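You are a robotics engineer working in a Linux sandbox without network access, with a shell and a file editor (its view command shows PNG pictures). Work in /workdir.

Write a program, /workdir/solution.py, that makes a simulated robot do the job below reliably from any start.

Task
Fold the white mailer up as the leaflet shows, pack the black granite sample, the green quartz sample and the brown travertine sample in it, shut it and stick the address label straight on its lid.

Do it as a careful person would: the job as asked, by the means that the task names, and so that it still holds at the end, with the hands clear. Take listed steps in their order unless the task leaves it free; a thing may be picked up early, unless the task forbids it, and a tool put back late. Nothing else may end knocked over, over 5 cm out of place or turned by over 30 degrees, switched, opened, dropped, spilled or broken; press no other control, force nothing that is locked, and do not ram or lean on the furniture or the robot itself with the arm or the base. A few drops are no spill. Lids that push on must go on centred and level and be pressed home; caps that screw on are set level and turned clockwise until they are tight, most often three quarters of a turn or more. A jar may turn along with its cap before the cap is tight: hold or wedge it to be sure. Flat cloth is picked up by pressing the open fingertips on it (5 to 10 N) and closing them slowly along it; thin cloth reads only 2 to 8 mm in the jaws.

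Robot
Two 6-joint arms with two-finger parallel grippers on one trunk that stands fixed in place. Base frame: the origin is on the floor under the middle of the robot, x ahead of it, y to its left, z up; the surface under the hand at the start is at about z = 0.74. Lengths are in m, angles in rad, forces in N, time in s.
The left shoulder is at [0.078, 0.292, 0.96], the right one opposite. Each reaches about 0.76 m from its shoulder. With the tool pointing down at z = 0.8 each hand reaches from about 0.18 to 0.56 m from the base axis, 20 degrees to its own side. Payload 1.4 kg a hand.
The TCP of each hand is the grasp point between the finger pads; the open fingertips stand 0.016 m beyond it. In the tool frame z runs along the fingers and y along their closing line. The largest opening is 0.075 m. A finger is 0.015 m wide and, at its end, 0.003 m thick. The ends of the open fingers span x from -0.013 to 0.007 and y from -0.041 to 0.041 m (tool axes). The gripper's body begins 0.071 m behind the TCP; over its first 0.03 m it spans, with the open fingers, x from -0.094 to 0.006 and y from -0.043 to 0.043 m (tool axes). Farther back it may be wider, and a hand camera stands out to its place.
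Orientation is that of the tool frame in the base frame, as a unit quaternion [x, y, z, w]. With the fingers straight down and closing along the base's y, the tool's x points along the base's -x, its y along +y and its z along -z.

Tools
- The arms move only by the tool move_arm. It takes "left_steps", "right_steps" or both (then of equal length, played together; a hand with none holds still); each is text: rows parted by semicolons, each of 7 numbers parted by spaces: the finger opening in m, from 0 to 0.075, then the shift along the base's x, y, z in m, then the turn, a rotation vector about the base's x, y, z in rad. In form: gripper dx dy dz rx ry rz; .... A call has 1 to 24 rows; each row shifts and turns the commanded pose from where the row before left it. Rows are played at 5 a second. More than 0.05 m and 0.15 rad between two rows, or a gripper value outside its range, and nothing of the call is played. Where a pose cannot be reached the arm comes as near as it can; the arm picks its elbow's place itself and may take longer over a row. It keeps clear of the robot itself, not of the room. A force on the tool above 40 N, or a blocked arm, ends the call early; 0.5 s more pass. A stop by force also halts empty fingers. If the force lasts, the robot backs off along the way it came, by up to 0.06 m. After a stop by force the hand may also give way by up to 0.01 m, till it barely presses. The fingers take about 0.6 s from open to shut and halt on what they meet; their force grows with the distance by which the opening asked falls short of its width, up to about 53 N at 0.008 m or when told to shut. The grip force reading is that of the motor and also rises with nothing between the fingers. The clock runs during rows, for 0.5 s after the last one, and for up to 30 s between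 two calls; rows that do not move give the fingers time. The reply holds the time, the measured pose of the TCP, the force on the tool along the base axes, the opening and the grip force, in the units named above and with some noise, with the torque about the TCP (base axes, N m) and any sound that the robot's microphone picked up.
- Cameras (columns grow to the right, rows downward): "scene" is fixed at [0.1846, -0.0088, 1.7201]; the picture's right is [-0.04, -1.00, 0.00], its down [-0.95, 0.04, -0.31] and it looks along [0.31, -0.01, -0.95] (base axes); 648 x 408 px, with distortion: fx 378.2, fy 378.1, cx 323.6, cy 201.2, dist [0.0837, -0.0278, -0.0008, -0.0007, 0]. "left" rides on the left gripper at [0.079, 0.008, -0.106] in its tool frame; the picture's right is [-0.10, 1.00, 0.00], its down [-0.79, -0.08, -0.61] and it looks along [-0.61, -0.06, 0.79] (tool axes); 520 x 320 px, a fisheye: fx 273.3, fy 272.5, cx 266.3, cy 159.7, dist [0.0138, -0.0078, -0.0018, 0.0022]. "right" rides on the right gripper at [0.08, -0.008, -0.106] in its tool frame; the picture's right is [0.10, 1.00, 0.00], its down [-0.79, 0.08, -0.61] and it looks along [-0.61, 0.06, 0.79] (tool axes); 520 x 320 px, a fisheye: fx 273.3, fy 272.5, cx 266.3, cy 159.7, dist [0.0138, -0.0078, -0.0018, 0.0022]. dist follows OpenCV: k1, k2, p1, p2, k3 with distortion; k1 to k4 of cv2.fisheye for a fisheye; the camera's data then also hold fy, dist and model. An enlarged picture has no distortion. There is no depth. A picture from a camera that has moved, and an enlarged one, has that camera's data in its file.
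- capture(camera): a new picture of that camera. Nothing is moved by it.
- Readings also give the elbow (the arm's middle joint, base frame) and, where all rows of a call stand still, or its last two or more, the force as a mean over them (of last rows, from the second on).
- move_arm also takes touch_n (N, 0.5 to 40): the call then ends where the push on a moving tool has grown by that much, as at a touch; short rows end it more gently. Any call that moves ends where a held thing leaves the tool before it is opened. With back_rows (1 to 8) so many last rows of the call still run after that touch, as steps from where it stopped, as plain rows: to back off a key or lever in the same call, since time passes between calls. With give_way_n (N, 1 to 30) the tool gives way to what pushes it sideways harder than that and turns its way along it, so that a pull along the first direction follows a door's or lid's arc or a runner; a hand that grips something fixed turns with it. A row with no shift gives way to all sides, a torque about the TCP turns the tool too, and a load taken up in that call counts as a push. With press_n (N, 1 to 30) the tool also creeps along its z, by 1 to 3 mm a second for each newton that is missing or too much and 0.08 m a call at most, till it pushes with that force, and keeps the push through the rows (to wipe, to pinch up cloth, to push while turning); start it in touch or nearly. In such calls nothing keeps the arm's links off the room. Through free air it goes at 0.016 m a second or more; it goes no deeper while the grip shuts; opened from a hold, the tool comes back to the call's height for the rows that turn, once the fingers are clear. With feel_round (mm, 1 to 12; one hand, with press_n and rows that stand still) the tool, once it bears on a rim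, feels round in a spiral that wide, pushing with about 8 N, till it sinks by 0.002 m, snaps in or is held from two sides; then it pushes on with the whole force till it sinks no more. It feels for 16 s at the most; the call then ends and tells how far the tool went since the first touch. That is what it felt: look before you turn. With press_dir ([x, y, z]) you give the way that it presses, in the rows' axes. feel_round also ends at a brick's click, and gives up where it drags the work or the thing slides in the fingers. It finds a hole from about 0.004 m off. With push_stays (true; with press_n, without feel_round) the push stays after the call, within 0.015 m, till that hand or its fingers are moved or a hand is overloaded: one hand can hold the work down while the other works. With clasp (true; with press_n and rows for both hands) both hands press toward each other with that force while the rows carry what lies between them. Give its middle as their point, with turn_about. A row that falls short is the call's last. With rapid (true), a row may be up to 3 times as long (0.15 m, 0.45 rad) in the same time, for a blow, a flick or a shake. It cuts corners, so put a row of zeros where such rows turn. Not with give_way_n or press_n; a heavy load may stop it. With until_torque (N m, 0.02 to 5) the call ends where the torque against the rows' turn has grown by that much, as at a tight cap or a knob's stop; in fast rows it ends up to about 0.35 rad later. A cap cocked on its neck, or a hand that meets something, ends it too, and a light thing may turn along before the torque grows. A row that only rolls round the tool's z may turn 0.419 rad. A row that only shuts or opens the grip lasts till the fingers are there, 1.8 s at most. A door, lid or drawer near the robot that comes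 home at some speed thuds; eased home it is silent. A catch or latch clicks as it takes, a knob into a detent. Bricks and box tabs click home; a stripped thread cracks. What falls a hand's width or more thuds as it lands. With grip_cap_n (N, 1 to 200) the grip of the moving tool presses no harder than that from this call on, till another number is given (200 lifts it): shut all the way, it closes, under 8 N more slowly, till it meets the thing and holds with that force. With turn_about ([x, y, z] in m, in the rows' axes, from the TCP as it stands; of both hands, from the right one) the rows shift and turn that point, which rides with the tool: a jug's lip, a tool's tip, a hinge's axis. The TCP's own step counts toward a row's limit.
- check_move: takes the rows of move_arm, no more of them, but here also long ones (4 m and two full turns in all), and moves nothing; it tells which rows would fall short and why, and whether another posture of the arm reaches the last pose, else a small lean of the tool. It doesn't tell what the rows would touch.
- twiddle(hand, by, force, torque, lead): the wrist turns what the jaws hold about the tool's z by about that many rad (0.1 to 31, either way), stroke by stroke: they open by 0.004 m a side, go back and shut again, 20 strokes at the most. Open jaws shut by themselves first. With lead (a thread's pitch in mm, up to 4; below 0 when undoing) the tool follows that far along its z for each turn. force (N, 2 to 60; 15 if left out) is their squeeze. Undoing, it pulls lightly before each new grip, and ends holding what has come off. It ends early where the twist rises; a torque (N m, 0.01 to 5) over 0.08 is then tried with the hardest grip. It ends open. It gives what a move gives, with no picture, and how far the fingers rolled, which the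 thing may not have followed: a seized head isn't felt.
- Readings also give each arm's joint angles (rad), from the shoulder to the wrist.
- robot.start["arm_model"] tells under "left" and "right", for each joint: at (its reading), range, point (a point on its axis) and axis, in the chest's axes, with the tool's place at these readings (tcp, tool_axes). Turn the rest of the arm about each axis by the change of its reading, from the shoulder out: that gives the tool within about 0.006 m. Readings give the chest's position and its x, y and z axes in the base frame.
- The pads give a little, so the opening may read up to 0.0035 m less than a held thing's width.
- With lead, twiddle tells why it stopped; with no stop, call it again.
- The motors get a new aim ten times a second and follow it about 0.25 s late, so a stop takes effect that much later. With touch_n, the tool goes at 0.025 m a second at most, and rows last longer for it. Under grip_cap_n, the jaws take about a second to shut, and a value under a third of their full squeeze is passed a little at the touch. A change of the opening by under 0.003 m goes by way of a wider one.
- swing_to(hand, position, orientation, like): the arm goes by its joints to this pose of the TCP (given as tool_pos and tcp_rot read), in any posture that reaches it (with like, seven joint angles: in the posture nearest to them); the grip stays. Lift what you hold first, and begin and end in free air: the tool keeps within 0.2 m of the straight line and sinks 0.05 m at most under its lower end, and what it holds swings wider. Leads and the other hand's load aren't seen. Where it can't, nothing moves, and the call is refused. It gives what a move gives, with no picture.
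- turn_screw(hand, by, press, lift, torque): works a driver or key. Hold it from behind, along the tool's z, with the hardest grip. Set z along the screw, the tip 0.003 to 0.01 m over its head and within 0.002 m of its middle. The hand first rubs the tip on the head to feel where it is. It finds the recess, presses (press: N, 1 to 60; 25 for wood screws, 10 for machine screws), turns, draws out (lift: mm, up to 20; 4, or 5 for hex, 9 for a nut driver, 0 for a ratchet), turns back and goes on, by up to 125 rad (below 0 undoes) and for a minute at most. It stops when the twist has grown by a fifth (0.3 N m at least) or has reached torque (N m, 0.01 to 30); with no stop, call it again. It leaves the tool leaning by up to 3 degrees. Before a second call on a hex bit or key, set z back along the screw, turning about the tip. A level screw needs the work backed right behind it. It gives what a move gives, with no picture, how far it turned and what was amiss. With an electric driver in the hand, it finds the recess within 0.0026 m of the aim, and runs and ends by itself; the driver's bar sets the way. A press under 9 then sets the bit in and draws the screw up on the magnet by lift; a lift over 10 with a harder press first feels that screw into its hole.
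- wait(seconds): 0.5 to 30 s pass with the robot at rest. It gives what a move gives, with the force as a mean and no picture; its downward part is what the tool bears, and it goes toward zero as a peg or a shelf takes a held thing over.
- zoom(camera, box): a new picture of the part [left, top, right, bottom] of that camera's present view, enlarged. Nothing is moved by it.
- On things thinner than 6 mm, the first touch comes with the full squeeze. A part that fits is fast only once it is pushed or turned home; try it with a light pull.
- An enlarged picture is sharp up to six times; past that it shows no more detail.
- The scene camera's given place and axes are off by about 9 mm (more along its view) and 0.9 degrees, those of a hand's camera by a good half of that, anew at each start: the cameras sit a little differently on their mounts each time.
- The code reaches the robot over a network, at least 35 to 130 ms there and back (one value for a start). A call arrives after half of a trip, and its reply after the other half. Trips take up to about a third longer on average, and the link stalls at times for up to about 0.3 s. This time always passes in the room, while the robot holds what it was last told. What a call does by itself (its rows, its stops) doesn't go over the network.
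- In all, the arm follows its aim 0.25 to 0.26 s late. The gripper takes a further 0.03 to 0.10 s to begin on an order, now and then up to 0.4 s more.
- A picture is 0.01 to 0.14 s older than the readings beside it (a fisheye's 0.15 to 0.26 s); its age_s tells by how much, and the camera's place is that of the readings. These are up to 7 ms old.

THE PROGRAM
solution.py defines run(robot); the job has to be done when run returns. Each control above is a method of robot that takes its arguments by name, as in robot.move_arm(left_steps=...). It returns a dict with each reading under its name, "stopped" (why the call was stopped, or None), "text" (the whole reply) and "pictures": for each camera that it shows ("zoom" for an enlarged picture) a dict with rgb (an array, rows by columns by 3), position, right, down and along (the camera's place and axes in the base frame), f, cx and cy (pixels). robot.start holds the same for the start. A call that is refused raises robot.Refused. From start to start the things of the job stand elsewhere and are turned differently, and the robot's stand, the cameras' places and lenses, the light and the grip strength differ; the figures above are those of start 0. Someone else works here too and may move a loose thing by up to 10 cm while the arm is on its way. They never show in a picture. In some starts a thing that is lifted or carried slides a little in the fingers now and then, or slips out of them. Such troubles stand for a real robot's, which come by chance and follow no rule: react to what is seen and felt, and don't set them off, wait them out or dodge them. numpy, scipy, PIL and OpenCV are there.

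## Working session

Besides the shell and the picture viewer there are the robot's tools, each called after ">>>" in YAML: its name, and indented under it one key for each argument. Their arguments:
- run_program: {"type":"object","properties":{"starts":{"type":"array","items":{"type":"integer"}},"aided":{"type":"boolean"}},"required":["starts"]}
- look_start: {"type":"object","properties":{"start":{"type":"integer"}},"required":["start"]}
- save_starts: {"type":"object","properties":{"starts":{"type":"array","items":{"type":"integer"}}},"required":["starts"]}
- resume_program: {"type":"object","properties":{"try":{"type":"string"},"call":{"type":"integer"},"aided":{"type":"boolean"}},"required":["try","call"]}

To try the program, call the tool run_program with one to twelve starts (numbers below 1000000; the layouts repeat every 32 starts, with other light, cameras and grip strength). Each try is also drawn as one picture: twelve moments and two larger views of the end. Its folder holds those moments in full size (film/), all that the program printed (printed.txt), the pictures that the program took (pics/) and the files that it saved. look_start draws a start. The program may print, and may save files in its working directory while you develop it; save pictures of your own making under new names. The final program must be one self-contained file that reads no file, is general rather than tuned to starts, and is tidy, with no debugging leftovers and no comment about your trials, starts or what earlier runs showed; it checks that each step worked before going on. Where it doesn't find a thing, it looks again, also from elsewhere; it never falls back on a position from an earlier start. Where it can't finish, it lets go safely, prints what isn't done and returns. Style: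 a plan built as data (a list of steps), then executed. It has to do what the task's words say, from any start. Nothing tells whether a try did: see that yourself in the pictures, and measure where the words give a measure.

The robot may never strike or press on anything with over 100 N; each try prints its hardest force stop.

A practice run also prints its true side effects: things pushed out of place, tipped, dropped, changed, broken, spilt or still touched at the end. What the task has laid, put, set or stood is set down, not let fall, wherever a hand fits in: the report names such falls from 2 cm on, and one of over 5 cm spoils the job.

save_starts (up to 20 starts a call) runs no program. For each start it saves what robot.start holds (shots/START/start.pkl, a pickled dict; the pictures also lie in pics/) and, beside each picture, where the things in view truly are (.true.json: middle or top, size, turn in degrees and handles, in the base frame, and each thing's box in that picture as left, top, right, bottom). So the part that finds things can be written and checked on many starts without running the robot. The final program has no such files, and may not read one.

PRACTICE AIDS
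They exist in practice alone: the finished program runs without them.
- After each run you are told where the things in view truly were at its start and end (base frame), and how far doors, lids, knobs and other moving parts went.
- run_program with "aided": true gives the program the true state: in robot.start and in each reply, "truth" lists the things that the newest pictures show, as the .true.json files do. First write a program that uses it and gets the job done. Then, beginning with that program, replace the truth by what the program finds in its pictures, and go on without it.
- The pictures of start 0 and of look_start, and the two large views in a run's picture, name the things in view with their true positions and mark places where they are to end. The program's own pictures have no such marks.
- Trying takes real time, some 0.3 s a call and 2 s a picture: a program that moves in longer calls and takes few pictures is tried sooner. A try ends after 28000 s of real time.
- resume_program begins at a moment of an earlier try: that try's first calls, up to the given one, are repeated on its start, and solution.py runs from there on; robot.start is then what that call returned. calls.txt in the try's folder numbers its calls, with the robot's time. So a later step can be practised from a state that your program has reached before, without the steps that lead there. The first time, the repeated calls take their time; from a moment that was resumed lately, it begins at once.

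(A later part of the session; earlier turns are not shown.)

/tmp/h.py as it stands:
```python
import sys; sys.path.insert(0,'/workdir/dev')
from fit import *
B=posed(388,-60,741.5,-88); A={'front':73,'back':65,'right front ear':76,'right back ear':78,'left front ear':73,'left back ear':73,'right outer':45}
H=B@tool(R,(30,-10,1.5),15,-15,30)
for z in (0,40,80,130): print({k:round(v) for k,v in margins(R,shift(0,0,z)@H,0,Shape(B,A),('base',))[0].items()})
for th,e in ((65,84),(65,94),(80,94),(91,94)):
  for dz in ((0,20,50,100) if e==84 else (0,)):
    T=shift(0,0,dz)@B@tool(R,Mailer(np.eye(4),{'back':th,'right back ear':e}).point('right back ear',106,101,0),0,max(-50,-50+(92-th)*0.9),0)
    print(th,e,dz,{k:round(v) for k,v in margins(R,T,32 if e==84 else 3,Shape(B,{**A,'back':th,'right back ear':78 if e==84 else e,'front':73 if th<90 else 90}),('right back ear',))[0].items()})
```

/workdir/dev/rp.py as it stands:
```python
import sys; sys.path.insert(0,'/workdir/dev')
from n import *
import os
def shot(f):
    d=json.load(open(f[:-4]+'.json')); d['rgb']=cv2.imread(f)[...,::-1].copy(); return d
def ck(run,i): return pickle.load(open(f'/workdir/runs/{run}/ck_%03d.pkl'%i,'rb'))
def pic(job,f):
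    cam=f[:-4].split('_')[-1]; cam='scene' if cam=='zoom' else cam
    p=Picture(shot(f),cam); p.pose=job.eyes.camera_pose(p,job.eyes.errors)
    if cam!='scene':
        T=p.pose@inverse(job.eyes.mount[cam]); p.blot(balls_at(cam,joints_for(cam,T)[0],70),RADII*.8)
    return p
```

```bash
cd /workdir; cat src/f_job.py src/j_lid.py src/y_plan.py
```

```text
# ---------------------------------------------------------------- what all steps use

REST = {hand: frame((280, -440 * side, 920), -UP, EY) for hand, side in SIDE.items()}
NOTHING = np.array([[2000.0, 0, 0]])


def require(condition, what):
    if not condition:
        raise Trouble(what)


class Job:
    """The arms, the eyes, what is known of the table and the places chosen for the work."""

    def __init__(self, robot):
        self.arms = Arms(robot)
        self.eyes = Eyes(robot, self.arms)
        self.table = None
        self.places = {}
        self.carrier = self.tucker = R
        self.holder = (None, None)
        self.slide, self.stuck, self.moves = [], [], []
        self.locked, self.packed = [], []
        self.put_down, self.bending = None, {}

    @property
    def box(self):
        return self.eyes.box

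    def on(self, hand, poses):
        return placed(self.box, hand, poses)

    def seen_by(self, hand):
        return facing(self.box, hand)

    def things(self, without=()):
        return np.vstack([self.box.points(without), self.table.points(without)]) if self.table else NOTHING

    def travel(self, hand, T, gap=None, without=(), bulk=0):
        self.arms.travel(hand, T, self.things(without), gap, bulk)

    def rest(self, *hands):
        for hand in hands:
            if hand == self.holder[0]:
                self.release()
            if np.abs(between(self.arms.pose(hand), REST[hand])).max() > 25:
                self.travel(hand, REST[hand])

    def look(self, *hands, **doubts):
        """Finds the mailer again; a hand that holds it off its middle tilts it a little."""
        doubts = {"tilt": 2 if self.holder[1] == "side" else 0.3, "least": 0.33 if self.holder[0] else 0.42, **doubts}
        require(self.eyes.look(*hands, **doubts), "the mailer is not in sight")

    def approach(self, hand, T, gap, without=(), bulk=0, **doubts):
        """Takes a hand to a pose that is given for the mailer, and makes sure from there that the mailer has stayed."""
        for _ in range(4):
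            goal = self.on(hand, T)
            self.travel(hand, goal, gap, without, bulk)
            self.look(hand, **doubts)
            if np.abs(between(goal, self.on(hand, T))).max() < 15:
                return self.arms.settle({hand: within_reach(hand, self.on(hand, T))})
        raise Trouble("the mailer does not stay in place")

    def check_bend(self, *hands, **doubts):
        """Looks how far the creases that were being bent have stayed bent."""
        self.eyes.expect(self.bending, or_as_before=True)
        self.bending = {}
        self.look(*hands, **doubts)

    def release(self):
        """Takes off the hand that holds the mailer down."""
        (hand, hold), self.holder = self.holder, (None, None)
        if hold == "base":
            self.arms.lift(hand, 100)
        elif hold:
            self.arms.jaws(hand, 34)
            self.arms.go(hand, behind(30, self.arms.aim[hand]), up(70, behind(45, self.arms.aim[hand])))


def withdraw(job, hand):
    """Lets a hand go of whatever it is on, by the freest way."""
    arms = job.arms
    arms.unload(hand)
    room = Room(job.things(), arms.balls(OTHER[hand]))
    if room.clearance(arms.balls(hand)).min() > 12:
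        return
    if arms.gap[hand] < 15 and arms.opening(hand) > 1:
        arms.jaws(hand, min(WIDE, arms.opening(hand) + 14))
    ways = np.array([[up(share * high, behind(share * back, arms.aim[hand])) for share in (0.25, 0.5, 1)]
                     for back, high in ((70, 5), (50, 35), (25, 60), (0, 75))])
    free = np.sort(room.clearance(balls_at(hand, joints_for(hand, ways)[0], arms.gap[hand])), -1)[..., :4].mean((1, 2))
    arms.go(hand, ways[np.argmax(free + np.minimum(arms.spare(hand, ways).min(1), 0)), -1], step=15)


def recover(job):
    """Sets down what is carried, takes both hands off and looks at the mailer anew."""
    put_down, job.put_down = job.put_down, None
    steps = [put_down] if put_down and job.arms.carrying and job.arms.opening(job.arms.carrying) > 1 else []
    job.arms.carrying = None
    order = [OTHER[job.holder[0]], job.holder[0]] if job.holder[0] else [L, R]
    job.holder = (None, None)
    steps += [lambda hand=hand: withdraw(job, hand) for hand in order] + [lambda hand=hand: job.rest(hand) for hand in order + order]
    job.eyes.expect(job.bending, or_as_before=True)
    job.bending = {}
    for step in steps + [lambda: job.look(slide=15, creep=5)]:
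        try:
            step()
        except (Trouble, job.arms.robot.Refused):
            pass


def viewpoints(job, hand):
    """Varied poses of a hand from which its camera sees much of the mailer."""
    rng, points, room = np.random.default_rng(1), job.box.points()[::8], Room(job.things())
    middle = Mailer(lying(*np.clip(points.mean(0)[:2] - (50, 0), (340, -70), (430, 70)), -90))
    poses = placed(middle, hand, [tool(row[:3], *row[3:]) for row in rng.uniform((-60, -100, 90, -10, -65, -80), (160, 120, 190, 65, 15, 110), (600, 6))])
    q, spare = joints_for(hand, poses)
    sights = np.array([apply(inverse(T @ job.eyes.mount[hand]), points) for T in poses])
    share = np.mean((np.abs(sights[..., 0]) < sights[..., 2]) & (np.abs(sights[..., 1] / sights[..., 2] + 0.15) < 0.45), 1)
    good = np.flatnonzero((spare > 7) & (share > 0.35) & (room.clearance(balls_at(hand, q, WIDE)).min(1) > 35))
    require(len(good) > 7, "the %s camera has no view of the mailer" % hand)
    chosen = [good[np.argmax(share[good])]]
    while len(chosen) < 7:
        chosen.append(good[np.linalg.norm(q[good, None] - q[chosen], axis=2).min(1).argmax()])
    for i in range(1, len(chosen)):
        chosen[i:] = sorted(chosen[i:], key=lambda k: np.linalg.norm(q[k] - q[chosen[i - 1]]))
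    return poses[chosen]


def find_stones(job):
    """Looks all over the table for the samples, if need be with the hands farther aside."""
    wanted = [name for name in STONES if name not in job.packed]
    if not job.table.find_stones(wanted):
        for hand, side in SIDE.items():
            job.travel(hand, shift(-60, -85 * side, 30) @ REST[hand], 0)
        require(job.table.find_stones(wanted), "a sample is not in sight")


def survey(job):
    """Finds the mailer and the other things."""
    job.rest(L, R)
    if job.table is None:
        job.eyes.search(np.arange(0, 360, 5))
    job.look(creep=0)
    job.table = Table(job.eyes)
    require(job.table.label is not None, "the label is not in sight")
    find_stones(job)


def align(job, hand):
    """Learns by its camera where a hand truly is."""
    pictures = []
    for T in viewpoints(job, hand):
        job.travel(hand, T, WIDE)
        if job.eyes.look(hand, slide=4, creep=0):
            pictures += job.eyes.pictures
    job.rest(hand)
    require(len(pictures) > 4, "the %s camera does not show the mailer" % hand)
    job.eyes.learn_fingertips(hand, pictures)


# ---------------------------------------------------------------- the lid and the label

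def move_box(job, goal):
    """Slides the folded box to a pose by one of its sides."""
    arms = job.arms
    for _ in range(3):
        if apart(job.box.pose, goal) < 14:
            return
        ends = np.array([job.box.pose, goal])
        hand = max(SIDE, key=lambda one: arms.spare(one, ends @ sided(one, SIDE_GRIP)).min() - 20 * SIDE[one] * np.sign(goal[1, 3]))
        job.rest(OTHER[hand])
        job.approach(hand, behind(65, SIDE_GRIP), 26)
        arms.go(hand, job.on(hand, SIDE_GRIP), step=15)
        arms.settle({hand: job.on(hand, SIDE_GRIP)})
        arms.grip(hand, 5, 12, "the side")
        arms.follow({hand: [goal @ sided(hand, SIDE_GRIP)]}, slack=10, step=12)
        arms.jaws(hand, 26)
        arms.back_off(hand, 65)
        job.eyes.expect_pose(goal, 6, 3)
        job.look(hand)


def place_box(job):
    """Brings the box to where both hands can work its lid."""
    job.release()
    job.look()
    job.tucker = max(SIDE, key=lambda hand: shutting(hand).best(job, shutting_place(hand)[None], apart(job.box.pose, shutting_place(hand)) / 50)[1])
    move_box(job, shutting_place(job.tucker))


def crease_flap(job):
    """Bends the tuck flap once, so that it folds at its crease later."""
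    arms, hand = job.arms, job.tucker
    if job.box.angles["flap"] > 20:
        return
    job.rest(OTHER[hand])
    job.approach(hand, behind(60, flap_grip(job.seen_by(hand), 0)), 30)
    box = job.seen_by(hand)
    arms.go(hand, job.on(hand, flap_grip(box, 0)))
    arms.grip(hand, 1, 5, "the flap")
    job.bending = {"flap": 32}
    arms.go(hand, *up(-2, job.on(hand, [flap_grip(box, angle) for angle in (10, 20, 30, 40, 50, 58, 66)])), step=12)
    arms.wait(4)
    arms.go(hand, *job.on(hand, [flap_grip(box, angle) for angle in (55, 45, 35)]), step=12)
    arms.jaws(hand, 30)
    arms.back_off(hand, 60)
    job.check_bend(hand)
    require(job.box.angles["flap"] > 15, "the flap has not taken its crease")


def start_wings(job):
    """Folds both wings in and tips the lid till they are within the sides."""
    arms, slants = job.arms, dict(zip((job.tucker, OTHER[job.tucker]), WING_SLANTS))

    def grip(hand, wing, lid):
        return wing_grip(job.seen_by(hand), wing, lid, slants[hand])

    def now(hand):
        return grip(hand, job.box.angles[hand + " wing"], job.box.angles["lid"])

    for hand in slants:
        job.approach(hand, behind(65, now(hand)), 30)
    arms.move({hand: [job.on(hand, now(hand))] for hand in SIDE}, step=12)
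    arms.move({hand: [arms.aim[hand]] * 3 for hand in SIDE}, dict.fromkeys(SIDE, 0), grip_cap_n=200)
    require(all(1 < arms.opening(hand) < 5 for hand in SIDE), "a hand has missed its wing")
    lid = job.box.angles["lid"]
    job.bending = {"lid": 30, "flap": 45, "left wing": 60, "right wing": 60}
    arms.move({hand: up(-4, job.on(hand, [grip(hand, wing, lid) for wing in np.linspace(job.box.angles[hand + " wing"], 94, 7)[1:]]))
               for hand in SIDE}, step=12)
    arms.move({hand: up(-4, job.on(hand, [grip(hand, 94, angle) for angle in np.linspace(lid, 40, 6)[1:]])) for hand in SIDE}, step=12)
    arms.wait(3)
    job.eyes.expect({"lid": 38, "left wing": 90, "right wing": 90}, 5)


def tuck_lid(job):
    """One finger closes the lid while the other folds the flap and guides it in behind the front wall."""
    arms, hand, other = job.arms, job.tucker, OTHER[job.tucker]

    def on_lid(angle, off=6):
        return job.on(other, lid_push(job.seen_by(other), angle, off))

    arms.jaws(other, 20)
    arms.back_off(other, 45)
    job.approach(other, lid_push(job.seen_by(other), 38, 24), 0, tilt=2, slide=10)
    arms.follow({other: [on_lid(job.box.angles["lid"], 7)]}, slack=6)
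    arms.jaws(hand, 20)
    arms.back_off(hand, 42)
    job.approach(hand, up(22, flap_push(job.seen_by(hand), job.box.angles["lid"], job.box.angles["flap"], 22, 5)), 0, tilt=1)
    for row in FLAP_FOLD:
        arms.follow({hand: [job.on(hand, flap_push(job.seen_by(hand), *row))], other: [on_lid(row[0])]}, slack=6, step=6)
    arms.follow({hand: [job.on(hand, SHOEHORN)], other: [on_lid(41)]}, slack=6, step=6)
    arms.follow({other: [on_lid(angle) for angle in (45, 49, 53, 57, 61, 65)]}, slack=6, step=6)
    arms.back_off(hand, 38)
    arms.unload(other)
    arms.go(other, *[on_lid(angle) for angle in (70, 78, 85)], step=6)
    arms.touch(other, 25, 9)
    arms.press(other, 14)
    arms.wait(8)
    arms.lift(other, 60, step=6)
    job.bending = {"lid": 92}
    job.eyes.expect({"flap": 88}, 5)
    job.check_bend(L, R, slide=10)
    require(job.box.angles["back"] + job.box.angles["lid"] > 172, "the lid has not stayed shut")


def stick_label(job):
    """Peels the label off its feeder, lays it straight on the lid and dabs it down."""
    arms, hand, other = job.arms, R, L

    def on_lid():
        return job.box.pose @ shift(LABEL_ASIDE, 0, 74)

    def ease(way):
        poses = np.array([behind(45, job.table.label @ label_pinch(0, 15, *way)), job.table.label @ label_pinch(0, 15, *way),
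                          job.table.label @ label_pinch(80, 15, *way), on_lid() @ label_pinch(55, 22, *way), on_lid() @ label_pinch(10, 22, *way)])
        room = Room(job.things(without=["label"]), floor=TABLE - 5)
        return min(arms.spare(hand, poses).min(), room.clearance(balls_at(hand, joints_for(hand, poses)[0], 20))[:, FINGERS:].min(), 10) - abs(way[1]) / 10

    job.rest(L, R)
    job.look()
    require(job.table.see_label(), "the label is not in sight")
    way = max(((flip, slant) for flip in (1, -1) for slant in (0, -15, 15, -30, 30, -45, 45)), key=ease)
    label = job.table.label
    job.travel(hand, behind(45, label @ label_pinch(0, 15, *way)), 30)
    arms.settle({hand: behind(45, label @ label_pinch(0, 15, *way))})
    arms.follow({hand: [label @ label_pinch(0, 15, *way)]}, slack=8)
    arms.jaws(hand, 10)
    arms.jaws(hand, 0, grip_cap_n=200)
    arms.go(hand, *[label @ label_pinch(height, 15, *way, along) for along, height in ((-27, 7), (-26, 15), (-24, 25), (-20, 45), (-20, 80))], step=6)
    job.travel(hand, on_lid() @ label_pinch(70, 22, *way, -31), without=["label"], bulk=25)
    require(not job.table.label_waits(), "the label has stayed on its feeder")
    job.look()
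    arms.settle({hand: on_lid() @ label_pinch(55, 22, *way, -31)})
    arms.follow({hand: [on_lid() @ label_pinch(height, 22, *way, -30) for height in (38, 28, 18, 9)]}, slack=6)
    dabs = [on_lid() @ sided(other, tool((0, v, 0), 25, 0, 90)) for v in (24, 8, -8, -22)]
    job.travel(other, up(30, dabs[0]), 30)
    bear_down(job, other, dabs[0], 8)
    arms.jaws(hand, 10)
    arms.go(hand, shift(-35 * unit(arms.aim[hand][:3, 2] * (1, 1, 0))) @ arms.aim[hand], step=3)
    arms.go(hand, up(45, behind(12, arms.aim[hand])))
    job.rest(hand)
    for T in dabs[1:]:
        arms.lift(other, 12)
        bear_down(job, other, T, 8)
    arms.lift(other, 60)
    job.rest(L, R)


# ---------------------------------------------------------------- the plan

# Each step: what it does, how often it is tried, and its actions with their arguments.
PLAN = [
    ("find the things on the table", 3, [(survey,)]),
    ("align the left hand", 2, [(align, L)]),
    ("align the right hand", 2, [(align, R)]),
    ("fold the front and the back wall up", 6, [(survey,), (choose_places,), (clear_stones,), (slide_blank,), (fold_ends,)]),
    ("fold the ears in", 4, [(fold_ear, hand, end) for hand in (L, R) for end in ("front", "back")]),
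    ("fold the right side over its ears", 4, [(raise_side, R), (lock_side, R)]),
    ("fold the left side over its ears", 4, [(spread_ears, L), (raise_side, L), (lock_side, L)]),
    *[("pack the " + name, 4, [(pack_stone, name)]) for name in STONES],
    ("shut the lid", 3, [(place_box,), (crease_flap,), (start_wings,), (tuck_lid,)]),
    ("stick the label on", 3, [(stick_label,)]),
]


def attempt(job, what, tries, actions):
    """Runs a step, and after any trouble lets go, looks again and starts it over."""
    for _ in range(tries):
        try:
            for action, *arguments in actions:
                action(job, *arguments)
            return True
        except (Trouble, job.arms.robot.Refused) as trouble:
            print("Trouble with the step '%s': %s" % (what, trouble))
            recover(job)
    return False


def run(robot):
    job = Job(robot)
    for number, step in enumerate(PLAN):
        if not attempt(job, *step):
            print("Not done: " + "; ".join(what for what, _, _ in PLAN[number:]))
            return
    print("The mailer is folded, packed, shut and labelled.")
```

```bash
cd /workdir; cat src/e_ways.py dev/h.py dev/lk.py dev/bx.py lg.sh
```

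```text
# ---------------------------------------------------------------- the hands' ways
# Each is given for the right hand on a mailer at the origin; `placed` carries it over to either hand.

FLAT = Mailer(np.eye(4))
CHAIN = ("outer", "top", "inner")
CHAIN_END = 237.3
SCOOP_GAP = 60
WEIGHT, CREASE_STIFFNESS = 0.75, 570


def up(height, T):
    return shift(0, 0, height) @ T


def behind(distance, T):
    return T @ shift(0, 0, -distance)


def facing(box, hand):
    """The mailer at the origin, mirrored for the left hand, so that the hand's own side is the right one."""
    def other_side(name):
        first = name.split()[0]
        return name.replace(first, OTHER[first]) if hand == L and first in SIDE else name

    return Mailer(np.eye(4), {other_side(name): angle for name, angle in box.angles.items()})


def placed(box, hand, poses):
    return box.pose @ sided(hand, np.array(poses))


def sliding(x, keys, rows):
    """The row for x, between rows that hold at the keys."""
    return [np.interp(x, keys, column) for column in zip(*rows)]


def scoop(inward, height, lean=6, skew=-11, swing=16, corner=-6):
    """The outer finger at the end of the flat side chain: it drags the edge up, then wriggles under it."""
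    return (shift(CHAIN_END - inward, -5, height - CARD / 2) @ turn(EY, lean) @ turn(UP, swing) @ turn(EX, skew)
            @ frame((0, 0, 0), -UP, -EX) @ shift(-corner, SCOOP_GAP / 2, 0))


SCOOP_UP = [scoop(19, -2), scoop(22, 26)]
SCOOP_UNDER = [scoop(22, 26, 7, 30, 16), scoop(22, 26, 7, 30, -14), scoop(22, 28, 25, 0, -12, 6), scoop(23, 29, 45, 0, 0, 6)]
SCOOP_GRIP = [scoop(25, 26, 64, 0, 0, 6), scoop(45, 18, 64, 0, 0, 6)]


def chain_grip(bend=1.0):
    return FLAT.bent({"right outer": 8 * bend, "right top": 9 * bend, "right inner": 9 * bend}).grip("right inner", 194, 0, 180, 1)


def chain_push(angle):
    """The outer finger behind the side chain as it stands at an angle."""
    lean, = sliding(angle, (30, 60, 102), [(50,), (40,), (10,)])
    at = (86 + 118 * np.cos(np.radians(angle)), -15, 118 * np.sin(np.radians(angle)))
    return tool(at, lean, -min(28, angle / 2), 0) @ shift(0, SCOOP_GAP / 2, 0)


EAR_LEANS = {"front": ((32, -12, -60), (25, 0, -60), (22, 18, -60)), "back": ((45, 0, -20), (38, -12, -40), (30, -25, -60))}


def ear_push(box, end, angle, behind=5):
    """A fingertip low on the back of an ear, whose wall gives a little while the ear is pushed."""
    ear, wall = "right %s ear" % end, box.angles[end]
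    given = min(wall + 12, max(wall, 93))
    bent = box.bent({ear: angle, end: np.interp(angle, (0, 20, 60, 100), (wall, given, given, wall))})
    low, high = (bent.point(ear, 116, v if end == "back" else -v, -behind) for v in (57, 100))
    return tool(low + (high - low) * max((15 - low[2]) / (high[2] - low[2]), 0.26), *sliding(angle, (0, 75, 150), EAR_LEANS[end]))


def brace(wall, u=83, rise=0):
    """The jaws round both ears of a side, with the palm's edge on the front one."""
    at = FLAT.bent({"front": wall, "right front ear": 90}).point("right front ear", 92, -125.5)
    return tool((u, at[1], at[2] + rise), 0, -45, 0) @ shift(-6, 0, 84)


def ear_grip(wall, ear=94):
    at = FLAT.bent({"back": wall, "right back ear": ear}).point("right back ear", 106, 101)
    return tool(at, 0, max(-50, -50 + (92 - wall) * 0.9), 0)


def ears_spread(angle):
    """The fingers pushing both ears in like swinging doors, and their gap."""
    sine, cosine = np.sin(np.radians(angle - 90)), np.cos(np.radians(angle - 90))
    return tool((80 - 40 * sine + 7 * cosine, 0, 42), 42, -10, 90), np.clip(2 * (54 - 40 * cosine - 6 * sine), 28, WIDE)


def roll(u, height, lean, gap=WIDE):
    """The inner finger on the side chain, which it lays over the ears and curls down inside."""
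    return tool((u, -5, height), lean, -25, 0) @ shift(0, -gap / 2, 0)


ROLL_OVER = [roll(200, 85, 30), roll(125, 122, 25), roll(88, 132, 20), roll(55, 125, 20), roll(33, 106, 20), roll(22, 80, 20)]
ROLL_OUTSIDE = ROLL_OVER[0] @ shift(0, -30, 0)
CURL_GAPS = (75, 58, 44, 32, 24)
ROLL_DOWN = [roll(78 + 57 * np.cos(np.radians(angle)), 79 + 57 * np.sin(np.radians(angle)), lean, gap)
             for angle, lean, gap in zip((200, 220, 235, 248, 254), (12, 5, 0, 0, 0), CURL_GAPS)]
SIDE_SEAT, SIDE_GRIP = tool((80, 6, 25), 0, -32, 0), tool((80, -12, 45), 0, -32, 0)
BASE_HOLDS = [tool((u, v, CARD / 2), out, ahead, spin) for u, v in ((15, 0), (35, 0), (30, -10))
              for out in (15, 25, 35) for ahead in (-25, -12, 0) for spin in (30, 50, 70, 90)]


def stone_grip(lean=30, short=3):
    """The jaws across a sample whose foot is at the origin."""
    return tool((0, -short, 0), 0, -lean, 0)


def flap_grip(box, angle):
    return box.bent({"lid": 0, "flap": angle}).grip("flap", 42, 268, 215, 1)


def wing_grip(box, wing, lid, slant):
    return box.bent({"right wing": wing, "lid": lid}).grip("right wing", 116.3, 204.5, 180 + slant, 1)


def lid_push(box, lid, behind=6):
    at = box.bent({"lid": lid}).point("lid", 0, np.interp(lid, (40, 62), (214.5, 202.5)), -behind)
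    return tool(at, 45, -12, 0)


def flap_push(box, lid, flap, along, tilt):
    """The fingers' flank on the flap's end, `along` from their tips; below zero, the tips that far up the flap."""
    at = box.bent({"lid": lid, "flap": flap}).point("flap", 2, 301 + min(along, 0), -2)
    slope = np.radians(45 + tilt)
    return tool(at - max(along, 0) * np.array([0, np.cos(slope), np.sin(slope)]), 10, -tilt, 0) @ shift(6, 0, 0)


FLAP_FOLD = ((38, 50, 22, 5), (38, 66, 20, 5), (38, 80, 15, 5), (38, 95, 8, 12), (39, 107, 0, 23), (40, 118, -5, 36))
SHOEHORN = tool((2, -37, 91), 14, -50, 0) @ shift(6, 0, 0)


def label_pinch(height, pitch, flip, slant=0, along=-27):
    """The jaws above and below the near end of a label whose middle is at the origin."""
    return shift(0, along, height) @ turn(UP, slant) @ frame((0, 0, 0), EY - UP * np.tan(np.radians(pitch)), flip * UP)


def carried(hand, poses):
    """The carrying hand's poses for poses of an unbent mailer in the room, given for the right hand."""
    mirror = np.diag([1, SIDE[hand], 1, 1.0]) @ np.array(poses) @ np.diag([SIDE[hand], 1, 1, 1.0])
    return mirror @ sided(hand, chain_grip(0))


def hanging(box, hand, grip, give=1):
    """The mailer as it hangs from a hand on its side chain, whose creases give under its weight."""
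    def held(box):
        return box.at(grip @ inverse(sided(hand, facing(box, hand).grip("right inner", 194, 0, 180, 1))))

    weight = WEIGHT / len(box.points())
    for _ in range(4):
        box, angles = held(box), {}
        for crease in (hand + " " + name for name in CHAIN):
            levers = box.points([name for name in PANELS if hangs_on(name, crease)]) - box.point(crease, *PANELS[crease][1])
            moment = weight * np.cross(levers.sum(0), UP) @ box.pose[:3, 1] * -SIDE[hand]
            angles[crease] = give * np.degrees(moment / CREASE_STIFFNESS)
        box = box.bent(angles)
    return held(box)


def twist(share):
    """How the mailer is tipped back in the air while the other hand folds its front wall."""
    return posed(*sliding(share, (0, 0.25, 0.5, 0.75, 1), ((456, 1, 1020, -140, -18, -6), (441, 25, 1028, -131, 1, -2),
                 (422, 43, 1021, -121, 20, -1), (409, 51, 1001, -112, 40, -4), (411, 50, 977, -103, 59, -10))))


def front_grip(box):
    return box.grip("front", 50, -96, 90, -1)


def toppled(ahead, height, yaw, slope, pitch):
    """The base tipped forward about the back wall's crease, while the lid bears on the table."""
    return lying(ahead, 0, yaw, TABLE + height) @ turn(EY, -slope) @ turn(EX, pitch) @ shift(0, -54, 0)


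TOPPLE = [toppled(*row) for row in ((50, 270, -94, 20, -45), (35, 170, -91, 16, -50), (10, 100, -89, 12, -58), (0, 70, -87, 10, -75),
                                    (0, 55, -86, 8, -95), (0, 45, -86, 8, -115), (0, 45, -86, 8, -135), (0, 45, -86, 8, -145))]
RIGHTING = [toppled(*row) for row in ((0, 50, -86, 8, -115), (0, 60, -86, 10, -90), (0, 110, -88, 14, -70), (20, 200, -94, 18, -40))]
import sys; sys.path.insert(0,'/workdir/dev')
from n import *
import n as N, os, traceback
class Counted:
    def __init__(s,r): s.r=r; s.n=0; s.start=r.start; s.Refused=r.Refused; s.T=Truth(); s.M=None; s.t=r.start.get('time_s',0)
    def __getattr__(s,name):
        f=getattr(s.r,name)
        def call(**k):
            s.n+=1; out=f(**k); s.t=out.get('time_s',s.t)
            if out.get('truth'):
                try: s.M=s.T(out)
                except Exception: pass
            return out
        return call
G={}
def log(*x): print('[%d %.0fs]'%(G['r'].n,G['r'].t),*x)
T0=time.time()
def angs(M,seen=None): return ' '.join('%s=%.0f%s'%(sh(k),v,'' if seen is None or k in seen else '?') for k,v in M.angles.items() if abs(v)>1.5)
def truth(tag=''):
    r=G['r']
    if r.M is not None: log('  T',tag,f1(r.M.pose[:3,3]),f1(euler(r.M.pose)),angs(r.M,r.T.seen))
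def hand(h,tag=''):
    a=G['job'].arms; P=a.pose(h); log('  ',tag,h[0].upper(),f1(P[:3,3]),'d',f1(between(a.aim[h],P)),'F',f1(a.force(h)),'g%.1f'%a.opening(h))
_look=Eyes.look
def look(s,*hands,**k):
    t0=time.process_time(); pre=dict(box=s.box,errors=s.errors.copy(),doubt=s.doubt.astype(np.float32),changed=dict(s.changed),mount=s.mount,hands=hands,k=k,balls={h:s.arms.balls(h) for h in SIDE},n0=G['r'].n)
    ok=_look(s,*hands,**k); r=G['r']; B=s.box
    if r.M is not None and B.angles['front']>20: pickle.dump({**pre,'n':r.n,'M':r.M,'seen':r.T.seen,'got':B},open('looks.pkl','ab'))
    if r.M is not None:
        bad=' '.join('%s:%+.0f%s'%(sh(c),B.angles[c]-r.M.angles[c],'' if c in r.T.seen else '?') for c in CREASES if abs(B.angles[c]-r.M.angles[c])>(1.5 if c in ENDS else 4.5))
        log('look',''.join(h[0] for h in hands),'%.2f'%s.support,'' if ok else 'FAILED',f1([*r.M.pose[:2,3],yaw_of(r.M.pose)]),angs(r.M),'| err',f1(between(r.M.pose,B.pose)[[0,1,5]]),bad,'%.1fs'%(time.process_time()-t0))
    else: log('look',''.join(h[0] for h in hands),'%.2f'%s.support,'' if ok else 'FAILED',f1([*B.pose[:2,3],yaw_of(B.pose)]),angs(B))
    return ok
Eyes.look=look
_la=Eyes.look_aloft
def la(s,g,h):
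    B=_la(s,g,h); M=G['r'].M
    if M is not None: p=lambda b:b.point('front',-50*SIDE[h]*-1,-96); log('aloft %.2f'%s.support,'model err',f1(p(g[0])-p(M)),'seen err',f1(p(B)-p(M)),f1(between(M.pose,B.pose)[3:]))
    return B
Eyes.look_aloft=la
_see=Table.see_stone
def see(s,name,cam):
    ok=_see(s,name,cam); t=G['r'].T.things.get(name); P=s.stones[name]
    log('stone',name[:5],cam,ok,f1(P[:2,3]),'' if t is None else 'err'+f1([*(P[:2,3]-1000*np.array(t['centre'][:2])),wrap(yaw_of(P)-t['yaw'],180)])); return ok
Table.see_stone=see
_cp=N.choose_places
def choose_places(job):
    _cp(job); t=job.table; log('table',f1(t.low),f1(t.high),'leaflet',int(t.leaflet[:,0].min()),'carrier',job.carrier,'stuck',job.stuck,'slide',len(job.slide),*['%s%s'%(n,f1([*p[:2,3],yaw_of(p)])) for n,p in job.places.items()],*['%s>%s%d%s'%(m[0][:2],m[1][0][0],m[1][1],f1(m[2][:2,3])) for m in job.moves])
PLAN[3][2][1]=(choose_places,)
def trace():
    _move=Arms.move
    def move(s,paths,*x,**k):
        try: return _move(s,paths,*x,**k)
        finally:
            if 'heard' in s.reply['text']: log('   ',re.search('heard.*',s.reply['text'])[0][:60])
            if G.get('trace'):
                for h in paths: hand(h)
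                truth()
    Arms.move=move
trace()
def save(job,r,i):
    job.arms.wait(0.5); keep=(job.arms.robot,job.eyes.robot,job.eyes.pictures); job.put_down=None; job.arms.robot=job.eyes.robot=None; job.eyes.pictures=[]
    rep=job.arms.reply; key=[rep['time_s'],*rep['left_tool_pos'],*rep['right_tool_pos']]
    pickle.dump(dict(job=job,n=r.n,i=i,T=r.T,M=r.M),open('ck_%03d.pkl'%i,'wb')); open('keys.txt','a').write(json.dumps([i,r.n,key])+'\n')
    job.arms.robot,job.eyes.robot,job.eyes.pictures=keep
def load(r):
    s=r.start; key=np.array([s['time_s'],*s['left_tool_pos'],*s['right_tool_pos']]); best=(1e9,)
    for f in glob.glob('/workdir/runs/*/keys.txt'):
        for l in open(f):
            i,n,k=json.loads(l); d=np.abs((np.array(k)-key)*[.01,1,1,1,1,1,1]).sum()
            if d<best[0]: best=(d,os.path.dirname(f)+'/ck_%03d.pkl'%i)
    print('resume',best); c=pickle.load(open(best[1],'rb')); job=c['job']; job.arms.robot=job.eyes.robot=r; job.arms.reply=s; r.n=c['n']; r.T=c['T']; r.M=c['M']
    return job,c['i']
def runner(plan,upto=None,tries=9,traced=range(3,99)):
    def run(robot):
        sys.stdout=open('log.txt','w',buffering=1); r=Counted(robot); G['r']=r; first=0
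        if r.t>0.2: job,first=load(r)
        else:
            job=Job(r)
            if 'truth' in r.start: r.M=r.T(r.start)
        G['job']=job; k=0
        for a,v in (('stuck',[]),('moves',[])): job.__dict__.setdefault(a,v)
        for i,(what,n,actions) in list(enumerate(plan))[:upto]:
            G['trace']=i in traced; n=min(n,tries)
            for t in range(n):
                try:
                    for j,(action,*args) in enumerate(actions):
                        if t==0 and i*10+j<first: continue
                        if i>2 and t==0 and i*10+j>first and action.__name__ not in ('choose_places','clear_stones','slide_blank'): save(job,r,i*10+j); log('ck',i*10+j)
                        log('==',i*10+j,action.__name__,*args,'cpu%.0f wall%.0f'%(time.process_time(),time.time()-T0)); action(job,*args)
                    break
                except Exception as e:
                    log('TROUBLE',str(e)[:110],*[ '%s:%d'%(f.name,f.lineno) for f in traceback.extract_tb(e.__traceback__)[1:]]); hand(L); hand(R); truth()
                    for l in job.arms.reply['text'].split('\n'):
                        if 'reach' in l: print(l[:300])
                    r.capture(camera='scene')
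                    if not isinstance(e,(Trouble,r.Refused)) or t==n-1: return
                    recover(job)
        log('DONE'); truth()
        for n,t in r.T.things.items():
            if ('sample' in n or n=='address label') and 'goal' not in n and r.M is not None: log(n,f1(apply(inverse(r.M.pose),1000*np.array(t['centre']))),wrap(t['yaw']-yaw_of(r.M.pose),90))
    return run
from n import *
def looks(run,st):
    f=open(f'/workdir/runs/{run}_start{st}/looks.pkl','rb'); out=[]
    while True:
        try: out.append(pickle.load(f))
        except EOFError: return out
"""bx.py run start from to : compact trace with hand positions in the true box frame"""
import sys,re,numpy as np
run,st,a,b=sys.argv[1:5]; B=None; last=''; pend=[]
def nums(s): return [float(x) for x in s.split()]
for l in open(f'/workdir/runs/{run}_start{st}/log.txt'):
    m=re.match(r'\[(\d+) (\d+)s\] (.*)',l)
    if not m: continue
    n=int(m[1]); t=m[3]; show=int(a)<=n<=int(b)
    h=re.match(r'\s+([LR]) \((.*?)\) d \((.*?)\) F \((.*?)\) g(.*)',t); T=re.match(r'\s+T\s+\((.*?)\) \((.*?)\) ?(.*)',t)
    if h: pend.append(h); continue
    if T:
        p=np.array(nums(T[1])); e=nums(T[2]); y=np.radians(e[0]); Rm=np.array([[np.cos(y),np.sin(y),0],[-np.sin(y),np.cos(y),0],[0,0,1]]); f=lambda v:' '.join('%d'%round(x) for x in v)
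        s=' '.join('%s(%s) d(%s) F(%s) g%s'%(h[1],f(Rm@(np.array(nums(h[2]))-[p[0],p[1],741.5])),f(np.r_[Rm@nums(h[3])[:3],np.linalg.norm(nums(h[3])[3:])]),f(Rm@nums(h[4])),h[5].replace('.0','')) for h in pend); pend=[]
        cur=dict(x.rstrip('?').split('=') for x in T[3].split()); cur['P']=T[1]+' '+T[2]
        if show:
            ch=[k+'='+v for k,v in cur.items() if not last or (k=='P' and np.abs(np.array(nums(v))-nums(last['P'])).max()>1.5) or (k!='P' and abs(float(v)-float(last.get(k,0)))>1.5)]
            print(n,s,'|',*ch); last={**cur,**({k:last[k] for k in cur if k in last and k+'='+cur[k] not in ch} if last else {})}
    elif show and not t.startswith('ck'): print(n,re.sub(r'\) [a-zA-Z=0-9 -]+\| err',') err',t)[:150])
#!/bin/bash
# lg.sh [run number] [start] [tail lines]; V=1 also shows traced moves
N=${1:-$(ls /workdir/runs | tail -1 | cut -c1-3)}
for R in /workdir/runs/${N}_start${2:-*}; do echo "#### ${R##*/}"; if [ -n "$V" ]; then cat $R/log.txt; else grep -v '^\[[0-9 s]*\]   ' $R/log.txt | grep -v '\] ck '; fi | tail -n ${3:-400} | cut -c1-${W:-200}; done; date
```

```bash
cd /workdir; for s in 69 66; do W=170 ./lg.sh 096 $s 400 | awk '/== 70/{p=1} p' | head -60; done; ls runs/096_start69/pics | tail -20
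```

```text
[403 669s] == 70 pack_stone black granite sample cpu55 wall1550
[406 672s] stone black scene True (454 -336) err(-5 4 1)
[409 685s] stone black right True (454 -335) err(-5 5 1)
[420 699s] look r 0.41 FAILED (391 48 -90) front=86 back=86 LO=90 LT=83 LI=96 LBE=90 LFE=90 RO=90 RT=90 RI=90 RBE=90 RFE=90 | err (-5 -4 3) LT:+7 LI:-6? RO:+7 0.9s
[420 699s] TROUBLE the mailer is not in sight pack_stone:192 approach:61 look:54 require:11
[432 719s] look  0.57  (391 48 -90) front=86 back=86 LO=90 LT=83 LI=96 LBE=90 LFE=90 RO=90 RT=90 RI=90 RBE=90 RFE=90 | err (-5 0 0) LT:+12 LI:-5 0.6s
[432 719s] == 70 pack_stone black granite sample cpu62 wall1638
[433 719s] stone black scene True (453 -337) err(-4 4 0)
[435 724s] stone black right True (453 -335) err(-4 6 0)
[442 734s] TROUBLE stopped in row 1 (right hand): the held thing left the tool; the commanded pose is now the measured one pack_stone:192 approach:60 travel:42 travel:265
[447 737s] look  0.57  (391 48 -90) front=86 back=86 LO=90 LT=83 LI=96 LBE=90 LFE=90 RO=90 RT=90 RI=90 RBE=90 RFE=90 | err (-5 1 0) LT:+17 LI:-6 LBE:+7 0.6s
[447 737s] == 70 pack_stone black granite sample cpu65 wall1669
[448 737s] stone black scene True (465 -349) err(-5 5 -1)
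[450 741s] stone black right True (468 -350) err(-2 4 -1)
[461 754s] look r 0.38 FAILED (391 48 -90) front=86 back=86 LO=90 LT=83 LI=96 LBE=90 LFE=90 RO=90 RT=90 RI=90 RBE=90 RFE=90 | err (-5 1 0) LT:+17 LI:-6 LBE:+7? 0.9s
[461 754s] TROUBLE the mailer is not in sight pack_stone:192 approach:61 look:54 require:11
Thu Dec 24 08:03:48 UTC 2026
[374 642s] == 70 pack_stone black granite sample cpu50 wall1459
[377 645s] stone black scene True (366 -217) err(-1 6 -1)
[380 653s] stone black right True (367 -221) err(0 2 -1)
[391 665s] look r 0.43  (410 124 -98) front=85 back=86 LO=90 LT=89 LI=90 LBE=89 LFE=89 RO=90 RT=84 RI=96 RBE=90 RFE=89 | err (-3 2 0) RT:+9 RI:-7 0.8s
[398 677s] == 80 pack_stone green quartz sample cpu53 wall1517
[399 677s] stone green scene True (539 362) err(-5 1 1)
[403 689s] stone green left True (541 364) err(-3 3 1)
[414 700s] look l 0.43  (410 124 -99) front=85 back=86 LO=90 LT=89 LI=90 LBE=89 LFE=89 RO=90 RT=84 RI=96 RBE=90 RFE=89 | err (-3 2 0) RT:+17 RI:-10 0.9s
[421 712s] == 90 pack_stone brown travertine sample cpu56 wall1574
[422 712s] stone brown scene True (251 -241) err(0 4 1)
[424 719s] stone brown left True (251 -249) err(0 -4 1)
[435 730s] look l 0.44  (410 124 -99) front=85 back=86 LO=90 LT=89 LI=90 LBE=89 LFE=89 RO=90 RT=84 RI=96 RBE=90 RFE=89 | err (-3 2 0) RT:+21 RI:-14 0.9s
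[442 742s] == 100 place_box cpu59 wall1623
[445 742s] look  0.54  (410 124 -99) front=85 back=86 LO=90 LT=89 LI=90 LBE=89 LFE=89 RO=90 RT=84 RI=96 RBE=90 RFE=89 | err (-3 2 0) RT:+21 RI:-15 0.5s
[450 744s] look l 0.48  (410 124 -98) front=85 back=86 LO=90 LT=89 LI=90 LBE=89 LFE=89 RO=90 RT=84 RI=96 RBE=90 RFE=89 | err (-3 2 1) RT:+21 RI:-15? RBE:+7? 0.9s
[462 754s] look l 0.43  (427 72 -90) front=85 back=86 LO=90 LT=89 LI=91 LBE=89 LFE=89 RO=90 RT=84 RI=96 RBE=90 RFE=89 | err (-3 2 0) RT:+21 RI:-15? RBE:+8? 0.9s
[463 756s] == 101 crease_flap cpu62 wall1658
[466 762s] look l 0.61  (427 72 -90) front=85 back=86 LO=90 LT=89 LI=91 LBE=89 LFE=89 RO=90 RT=84 RI=96 RBE=90 RFE=89 | err (-2 2 0) LT:+5 LI:-6 RT:+21? RI:-15? RBE:+8? 0
[477 783s] look l 0.62  (426 70 -91) front=85 back=86 flap=37 LO=90 LT=89 LI=91 LBE=89 LFE=89 RO=90 RT=84 RI=96 RBE=90 RFE=89 | err (-2 3 0) LI:-5 RT:+22? RI:-13? RBE:+9?
[478 785s] == 102 start_wings cpu64 wall1706
[481 788s] look l 0.58  (426 70 -91) front=85 back=86 flap=37 LO=90 LT=89 LI=91 LBE=89 LFE=89 RO=90 RT=84 RI=96 RBE=90 RFE=89 | err (-2 3 0) RT:+22? RI:-13? RBE:+9? RFE:+
[485 793s] look r 0.62  (426 70 -91) front=85 back=86 flap=37 LO=90 LT=89 LI=91 LBE=89 LFE=89 RO=90 RT=84 RI=96 RBE=90 RFE=89 | err (-2 3 1) LI:-5? RT:+27 RI:-15? RBE:+10
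[493 813s] == 103 tuck_lid cpu65 wall1761
[501 824s] look r 0.32 FAILED (437 60 -84) front=85 back=86 lid=40 flap=33 LO=90 LT=92 LI=88 LBE=89 LFE=89 LW=89 RO=90 RT=84 RI=96 RBE=89 RFE=89 RW=88 | err (-13 13 -6) R
[501 824s] TROUBLE the mailer is not in sight tuck_lid:86 approach:61 look:54 require:11
[510 838s] look  0.48  (434 61 -83) front=85 back=84 lid=24 flap=33 LO=90 LT=92 LI=88 LBE=89 LFE=89 LW=81 RO=90 RT=84 RI=96 RBE=89 RFE=89 RW=82 | err (8 8 0) front:-2 bac
[510 838s] == 100 place_box cpu71 wall1820
[513 838s] look  0.40 FAILED (434 61 -83) front=85 back=84 lid=24 flap=33 LO=90 LT=92 LI=88 LBE=89 LFE=89 LW=81 RO=90 RT=84 RI=96 RBE=89 RFE=89 RW=82 | err (8 8 0) front:
[513 838s] TROUBLE the mailer is not in sight place_box:28 look:54 require:11
[517 838s] look  0.46  (434 61 -83) front=85 back=84 lid=24 flap=33 LO=90 LT=92 LI=88 LBE=89 LFE=89 LW=81 RO=90 RT=84 RI=96 RBE=89 RFE=89 RW=82 | err (8 8 0) front:-2 bac
[517 838s] == 100 place_box cpu72 wall1830
[520 838s] look  0.42  (434 61 -83) front=85 back=84 lid=24 flap=33 LO=90 LT=92 LI=88 LBE=89 LFE=89 LW=81 RO=90 RT=84 RI=96 RBE=89 RFE=89 RW=82 | err (8 8 0) front:-2 bac
[525 848s] look l 0.19 FAILED (432 41 -80) front=85 back=84 lid=23 flap=35 LO=90 LT=92 LI=88 LBE=89 LFE=89 LW=81 RO=90 RT=84 RI=96 RBE=89 RFE=89 RW=81 | err (10 28 -3) fr
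[525 848s] TROUBLE the mailer is not in sight place_box:30 move_box:14 approach:61 look:54 require:11
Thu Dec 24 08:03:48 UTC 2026
490_zoom.json
490_zoom.png
491_scene.json
491_scene.png
492_zoom.json
492_zoom.png
493_zoom.json
493_zoom.png
495_right.json
495_right.png
503_right.json
503_right.png
504_zoom.json
504_zoom.png
505_scene.json
505_scene.png
506_zoom.json
506_zoom.png
507_scene.json
507_scene.png
```

```bash
cd /workdir; cat dev/vv.py; cat dev/vs.py; cat dev/n.py | head -80
```

```text
from vs import *
def overlay(e,P,box,scale=2,only=None):
    ims=[]
    for p in P:
        im=cv2.resize(p.shot['rgb'][...,::-1],None,fx=scale,fy=scale,interpolation=cv2.INTER_CUBIC).copy()
        pts,px,nr,sl,plain,names=e._edges(p,box); w=1+1.3*np.linalg.norm(sl,axis=1)
        if len(px):
            off,st=p.edges_near(px,nr,3*w,plain); lk=(st*np.exp(-.5*(off/w[:,None])**2)).max(1)
            for q,n,pl,l in zip(px,nr,plain,lk):
                c=((0,200,0) if l>.3 else (0,0,255)) if pl else ((255,200,0) if l>.3 else (255,0,255)); a=tuple(int(x) for x in (q+.5)*scale)
                cv2.circle(im,a,1,c,-1); cv2.line(im,a,tuple(int(x) for x in (q+.5)*scale+4*n),c,1)
        ims.append(im)
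    h=max(i.shape[0] for i in ims); return np.hstack([np.pad(i,((0,h-i.shape[0]),(0,0),(0,0))) for i in ims])
if __name__=='__main__':
    C=[c for r in sorted(glob.glob('/workdir/runs/094_*')) for c in cases(os.path.basename(r))][::2]; rows=[]
    for i in map(int,sys.argv[1:]):
        c=C[i]; e,P=setup(c); e.expect({n:a for n,a in c['ang'].items() if a>20},.5); e.changed={}; e.look(*[p.camera for p in P[:-1]],creep=.3); print(i,c['ang'],e.support)
        rows.append(overlay(e,P,e.box))
    w=max(r.shape[1] for r in rows); cv2.imwrite('/tmp/v.png',np.vstack([np.pad(r,((0,0),(0,w-r.shape[1]),(0,0))) for r in rows]))
"""vision test set from run 094: python3 vs.py [every]"""
from rp import *
import copy
LONG={sh(c):c for c in CREASES}
def cases(run):
    d='/workdir/runs/'+run; pics=sorted(f for f in glob.glob(d+'/pics/*.png') if not os.path.basename(f).startswith('000'))
    calls=[int(l.split()[0]) for l in open(d+'/calls.txt') if l.split()[-1] in('capture','zoom')]
    at=dict(zip(calls,pics)); cur=None
    for l in open(d+'/log.txt'):
        m=re.match(r'\[(\d+) \d+s\] ck (\d+)',l)
        if m: cur=int(m[2])
        m=re.match(r'\[(\d+) \d+s\] look (\w*) [\d.]+ +\((.*?)\) (.*?)\| err \((.*?)\)(.*)',l)
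        if m and cur and 'front=' in m[4]:
            n=int(m[1]); ang={LONG[k]:float(v) for k,v in (x.split('=') for x in m[4].split())}
            yield dict(run=run,n=n,ck=cur,files=[at[k] for k in range(n-len(m[2]),n+1)],pose=np.array(m[3].split(),float)+np.array(m[5].split(),float),ang=ang,stale='?' in m[6])
def setup(c):
    job=ck(c['run'],c['ck']); job=job['job']; e=job.eyes
    P=[pic(job,f) for f in c['files']]
    for p in P[:-1]:
        T=p.pose@inverse(e.mount[p.camera]); P[-1].blot(balls_at(p.camera,joints_for(p.camera,T)[0],40),RADII*1.1)
    e.take=lambda cam='scene',around=None:[p for p in P if p.camera==cam][0]
    e.search=lambda y:None
    e.box=Mailer(lying(*c['pose']),c['ang']); e.changed={}
    return e,P
if __name__=='__main__':
    k=int(sys.argv[1]); part=int(sys.argv[2]); out=[]
    C=[c for r in sorted(glob.glob('/workdir/runs/094_*')) for c in cases(os.path.basename(r))][::k]
    for i,c in list(enumerate(C))[part::2]:
        rng=np.random.default_rng(i); e,P=setup(c); bent=[n for n,a in c['ang'].items() if a>20]
        ch=['front',bent[-1] if i%2 else bent[rng.integers(len(bent))]]
        e.expect({n:c['ang'][n]+rng.normal()*2.5 for n in bent},3); e.changed={}
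        e.box=e.box.bent({n:0 for n in ch}); e.expect({n:c['ang'][n]+rng.choice([-8,8]) for n in ch},8)
        t=time.process_time(); ok=e.look(*[p.camera for p in P[:-1]])
        err={n:e.box.angles[n]-c['ang'][n] for n in bent}; out.append((err['front'],err['back'],err[ch[1]]))
        if not ok or max(map(abs,err.values()))>4: print(i,c['run'][9:],c['n'],ok,'%.2f'%e.support,*['%s%s:%+.0f'%(sh(n),'*'*(n in ch),v) for n,v in err.items() if abs(v)>4],'%.1fs'%(time.process_time()-t))
    out=np.abs(out); print(len(out),'median',np.median(out,0),'90%',np.percentile(out,90,axis=0),'>4',(out>4).sum(0))
import sys,glob,pickle,json,time
for _f in sorted(glob.glob('/workdir/src/[a-y]_*.py')): exec(compile(open(_f).read(),_f,'exec'))
np.set_printoptions(precision=1,suppress=True,linewidth=200)
_s=open('/workdir/dev/aid.py').read(); _s=_s[_s.index('NAMES='):].replace('def posed','def _posed')
exec(_s)
BOXED_={'front':85,'back':88,'right front ear':90,'right back ear':90,'left front ear':90,'left back ear':90,'right outer':90,'right top':88,'right inner':92,'left outer':90,'left top':93,'left inner':86}
def down(x,y,z): return frame((x,y,z),-UP,EY)
```

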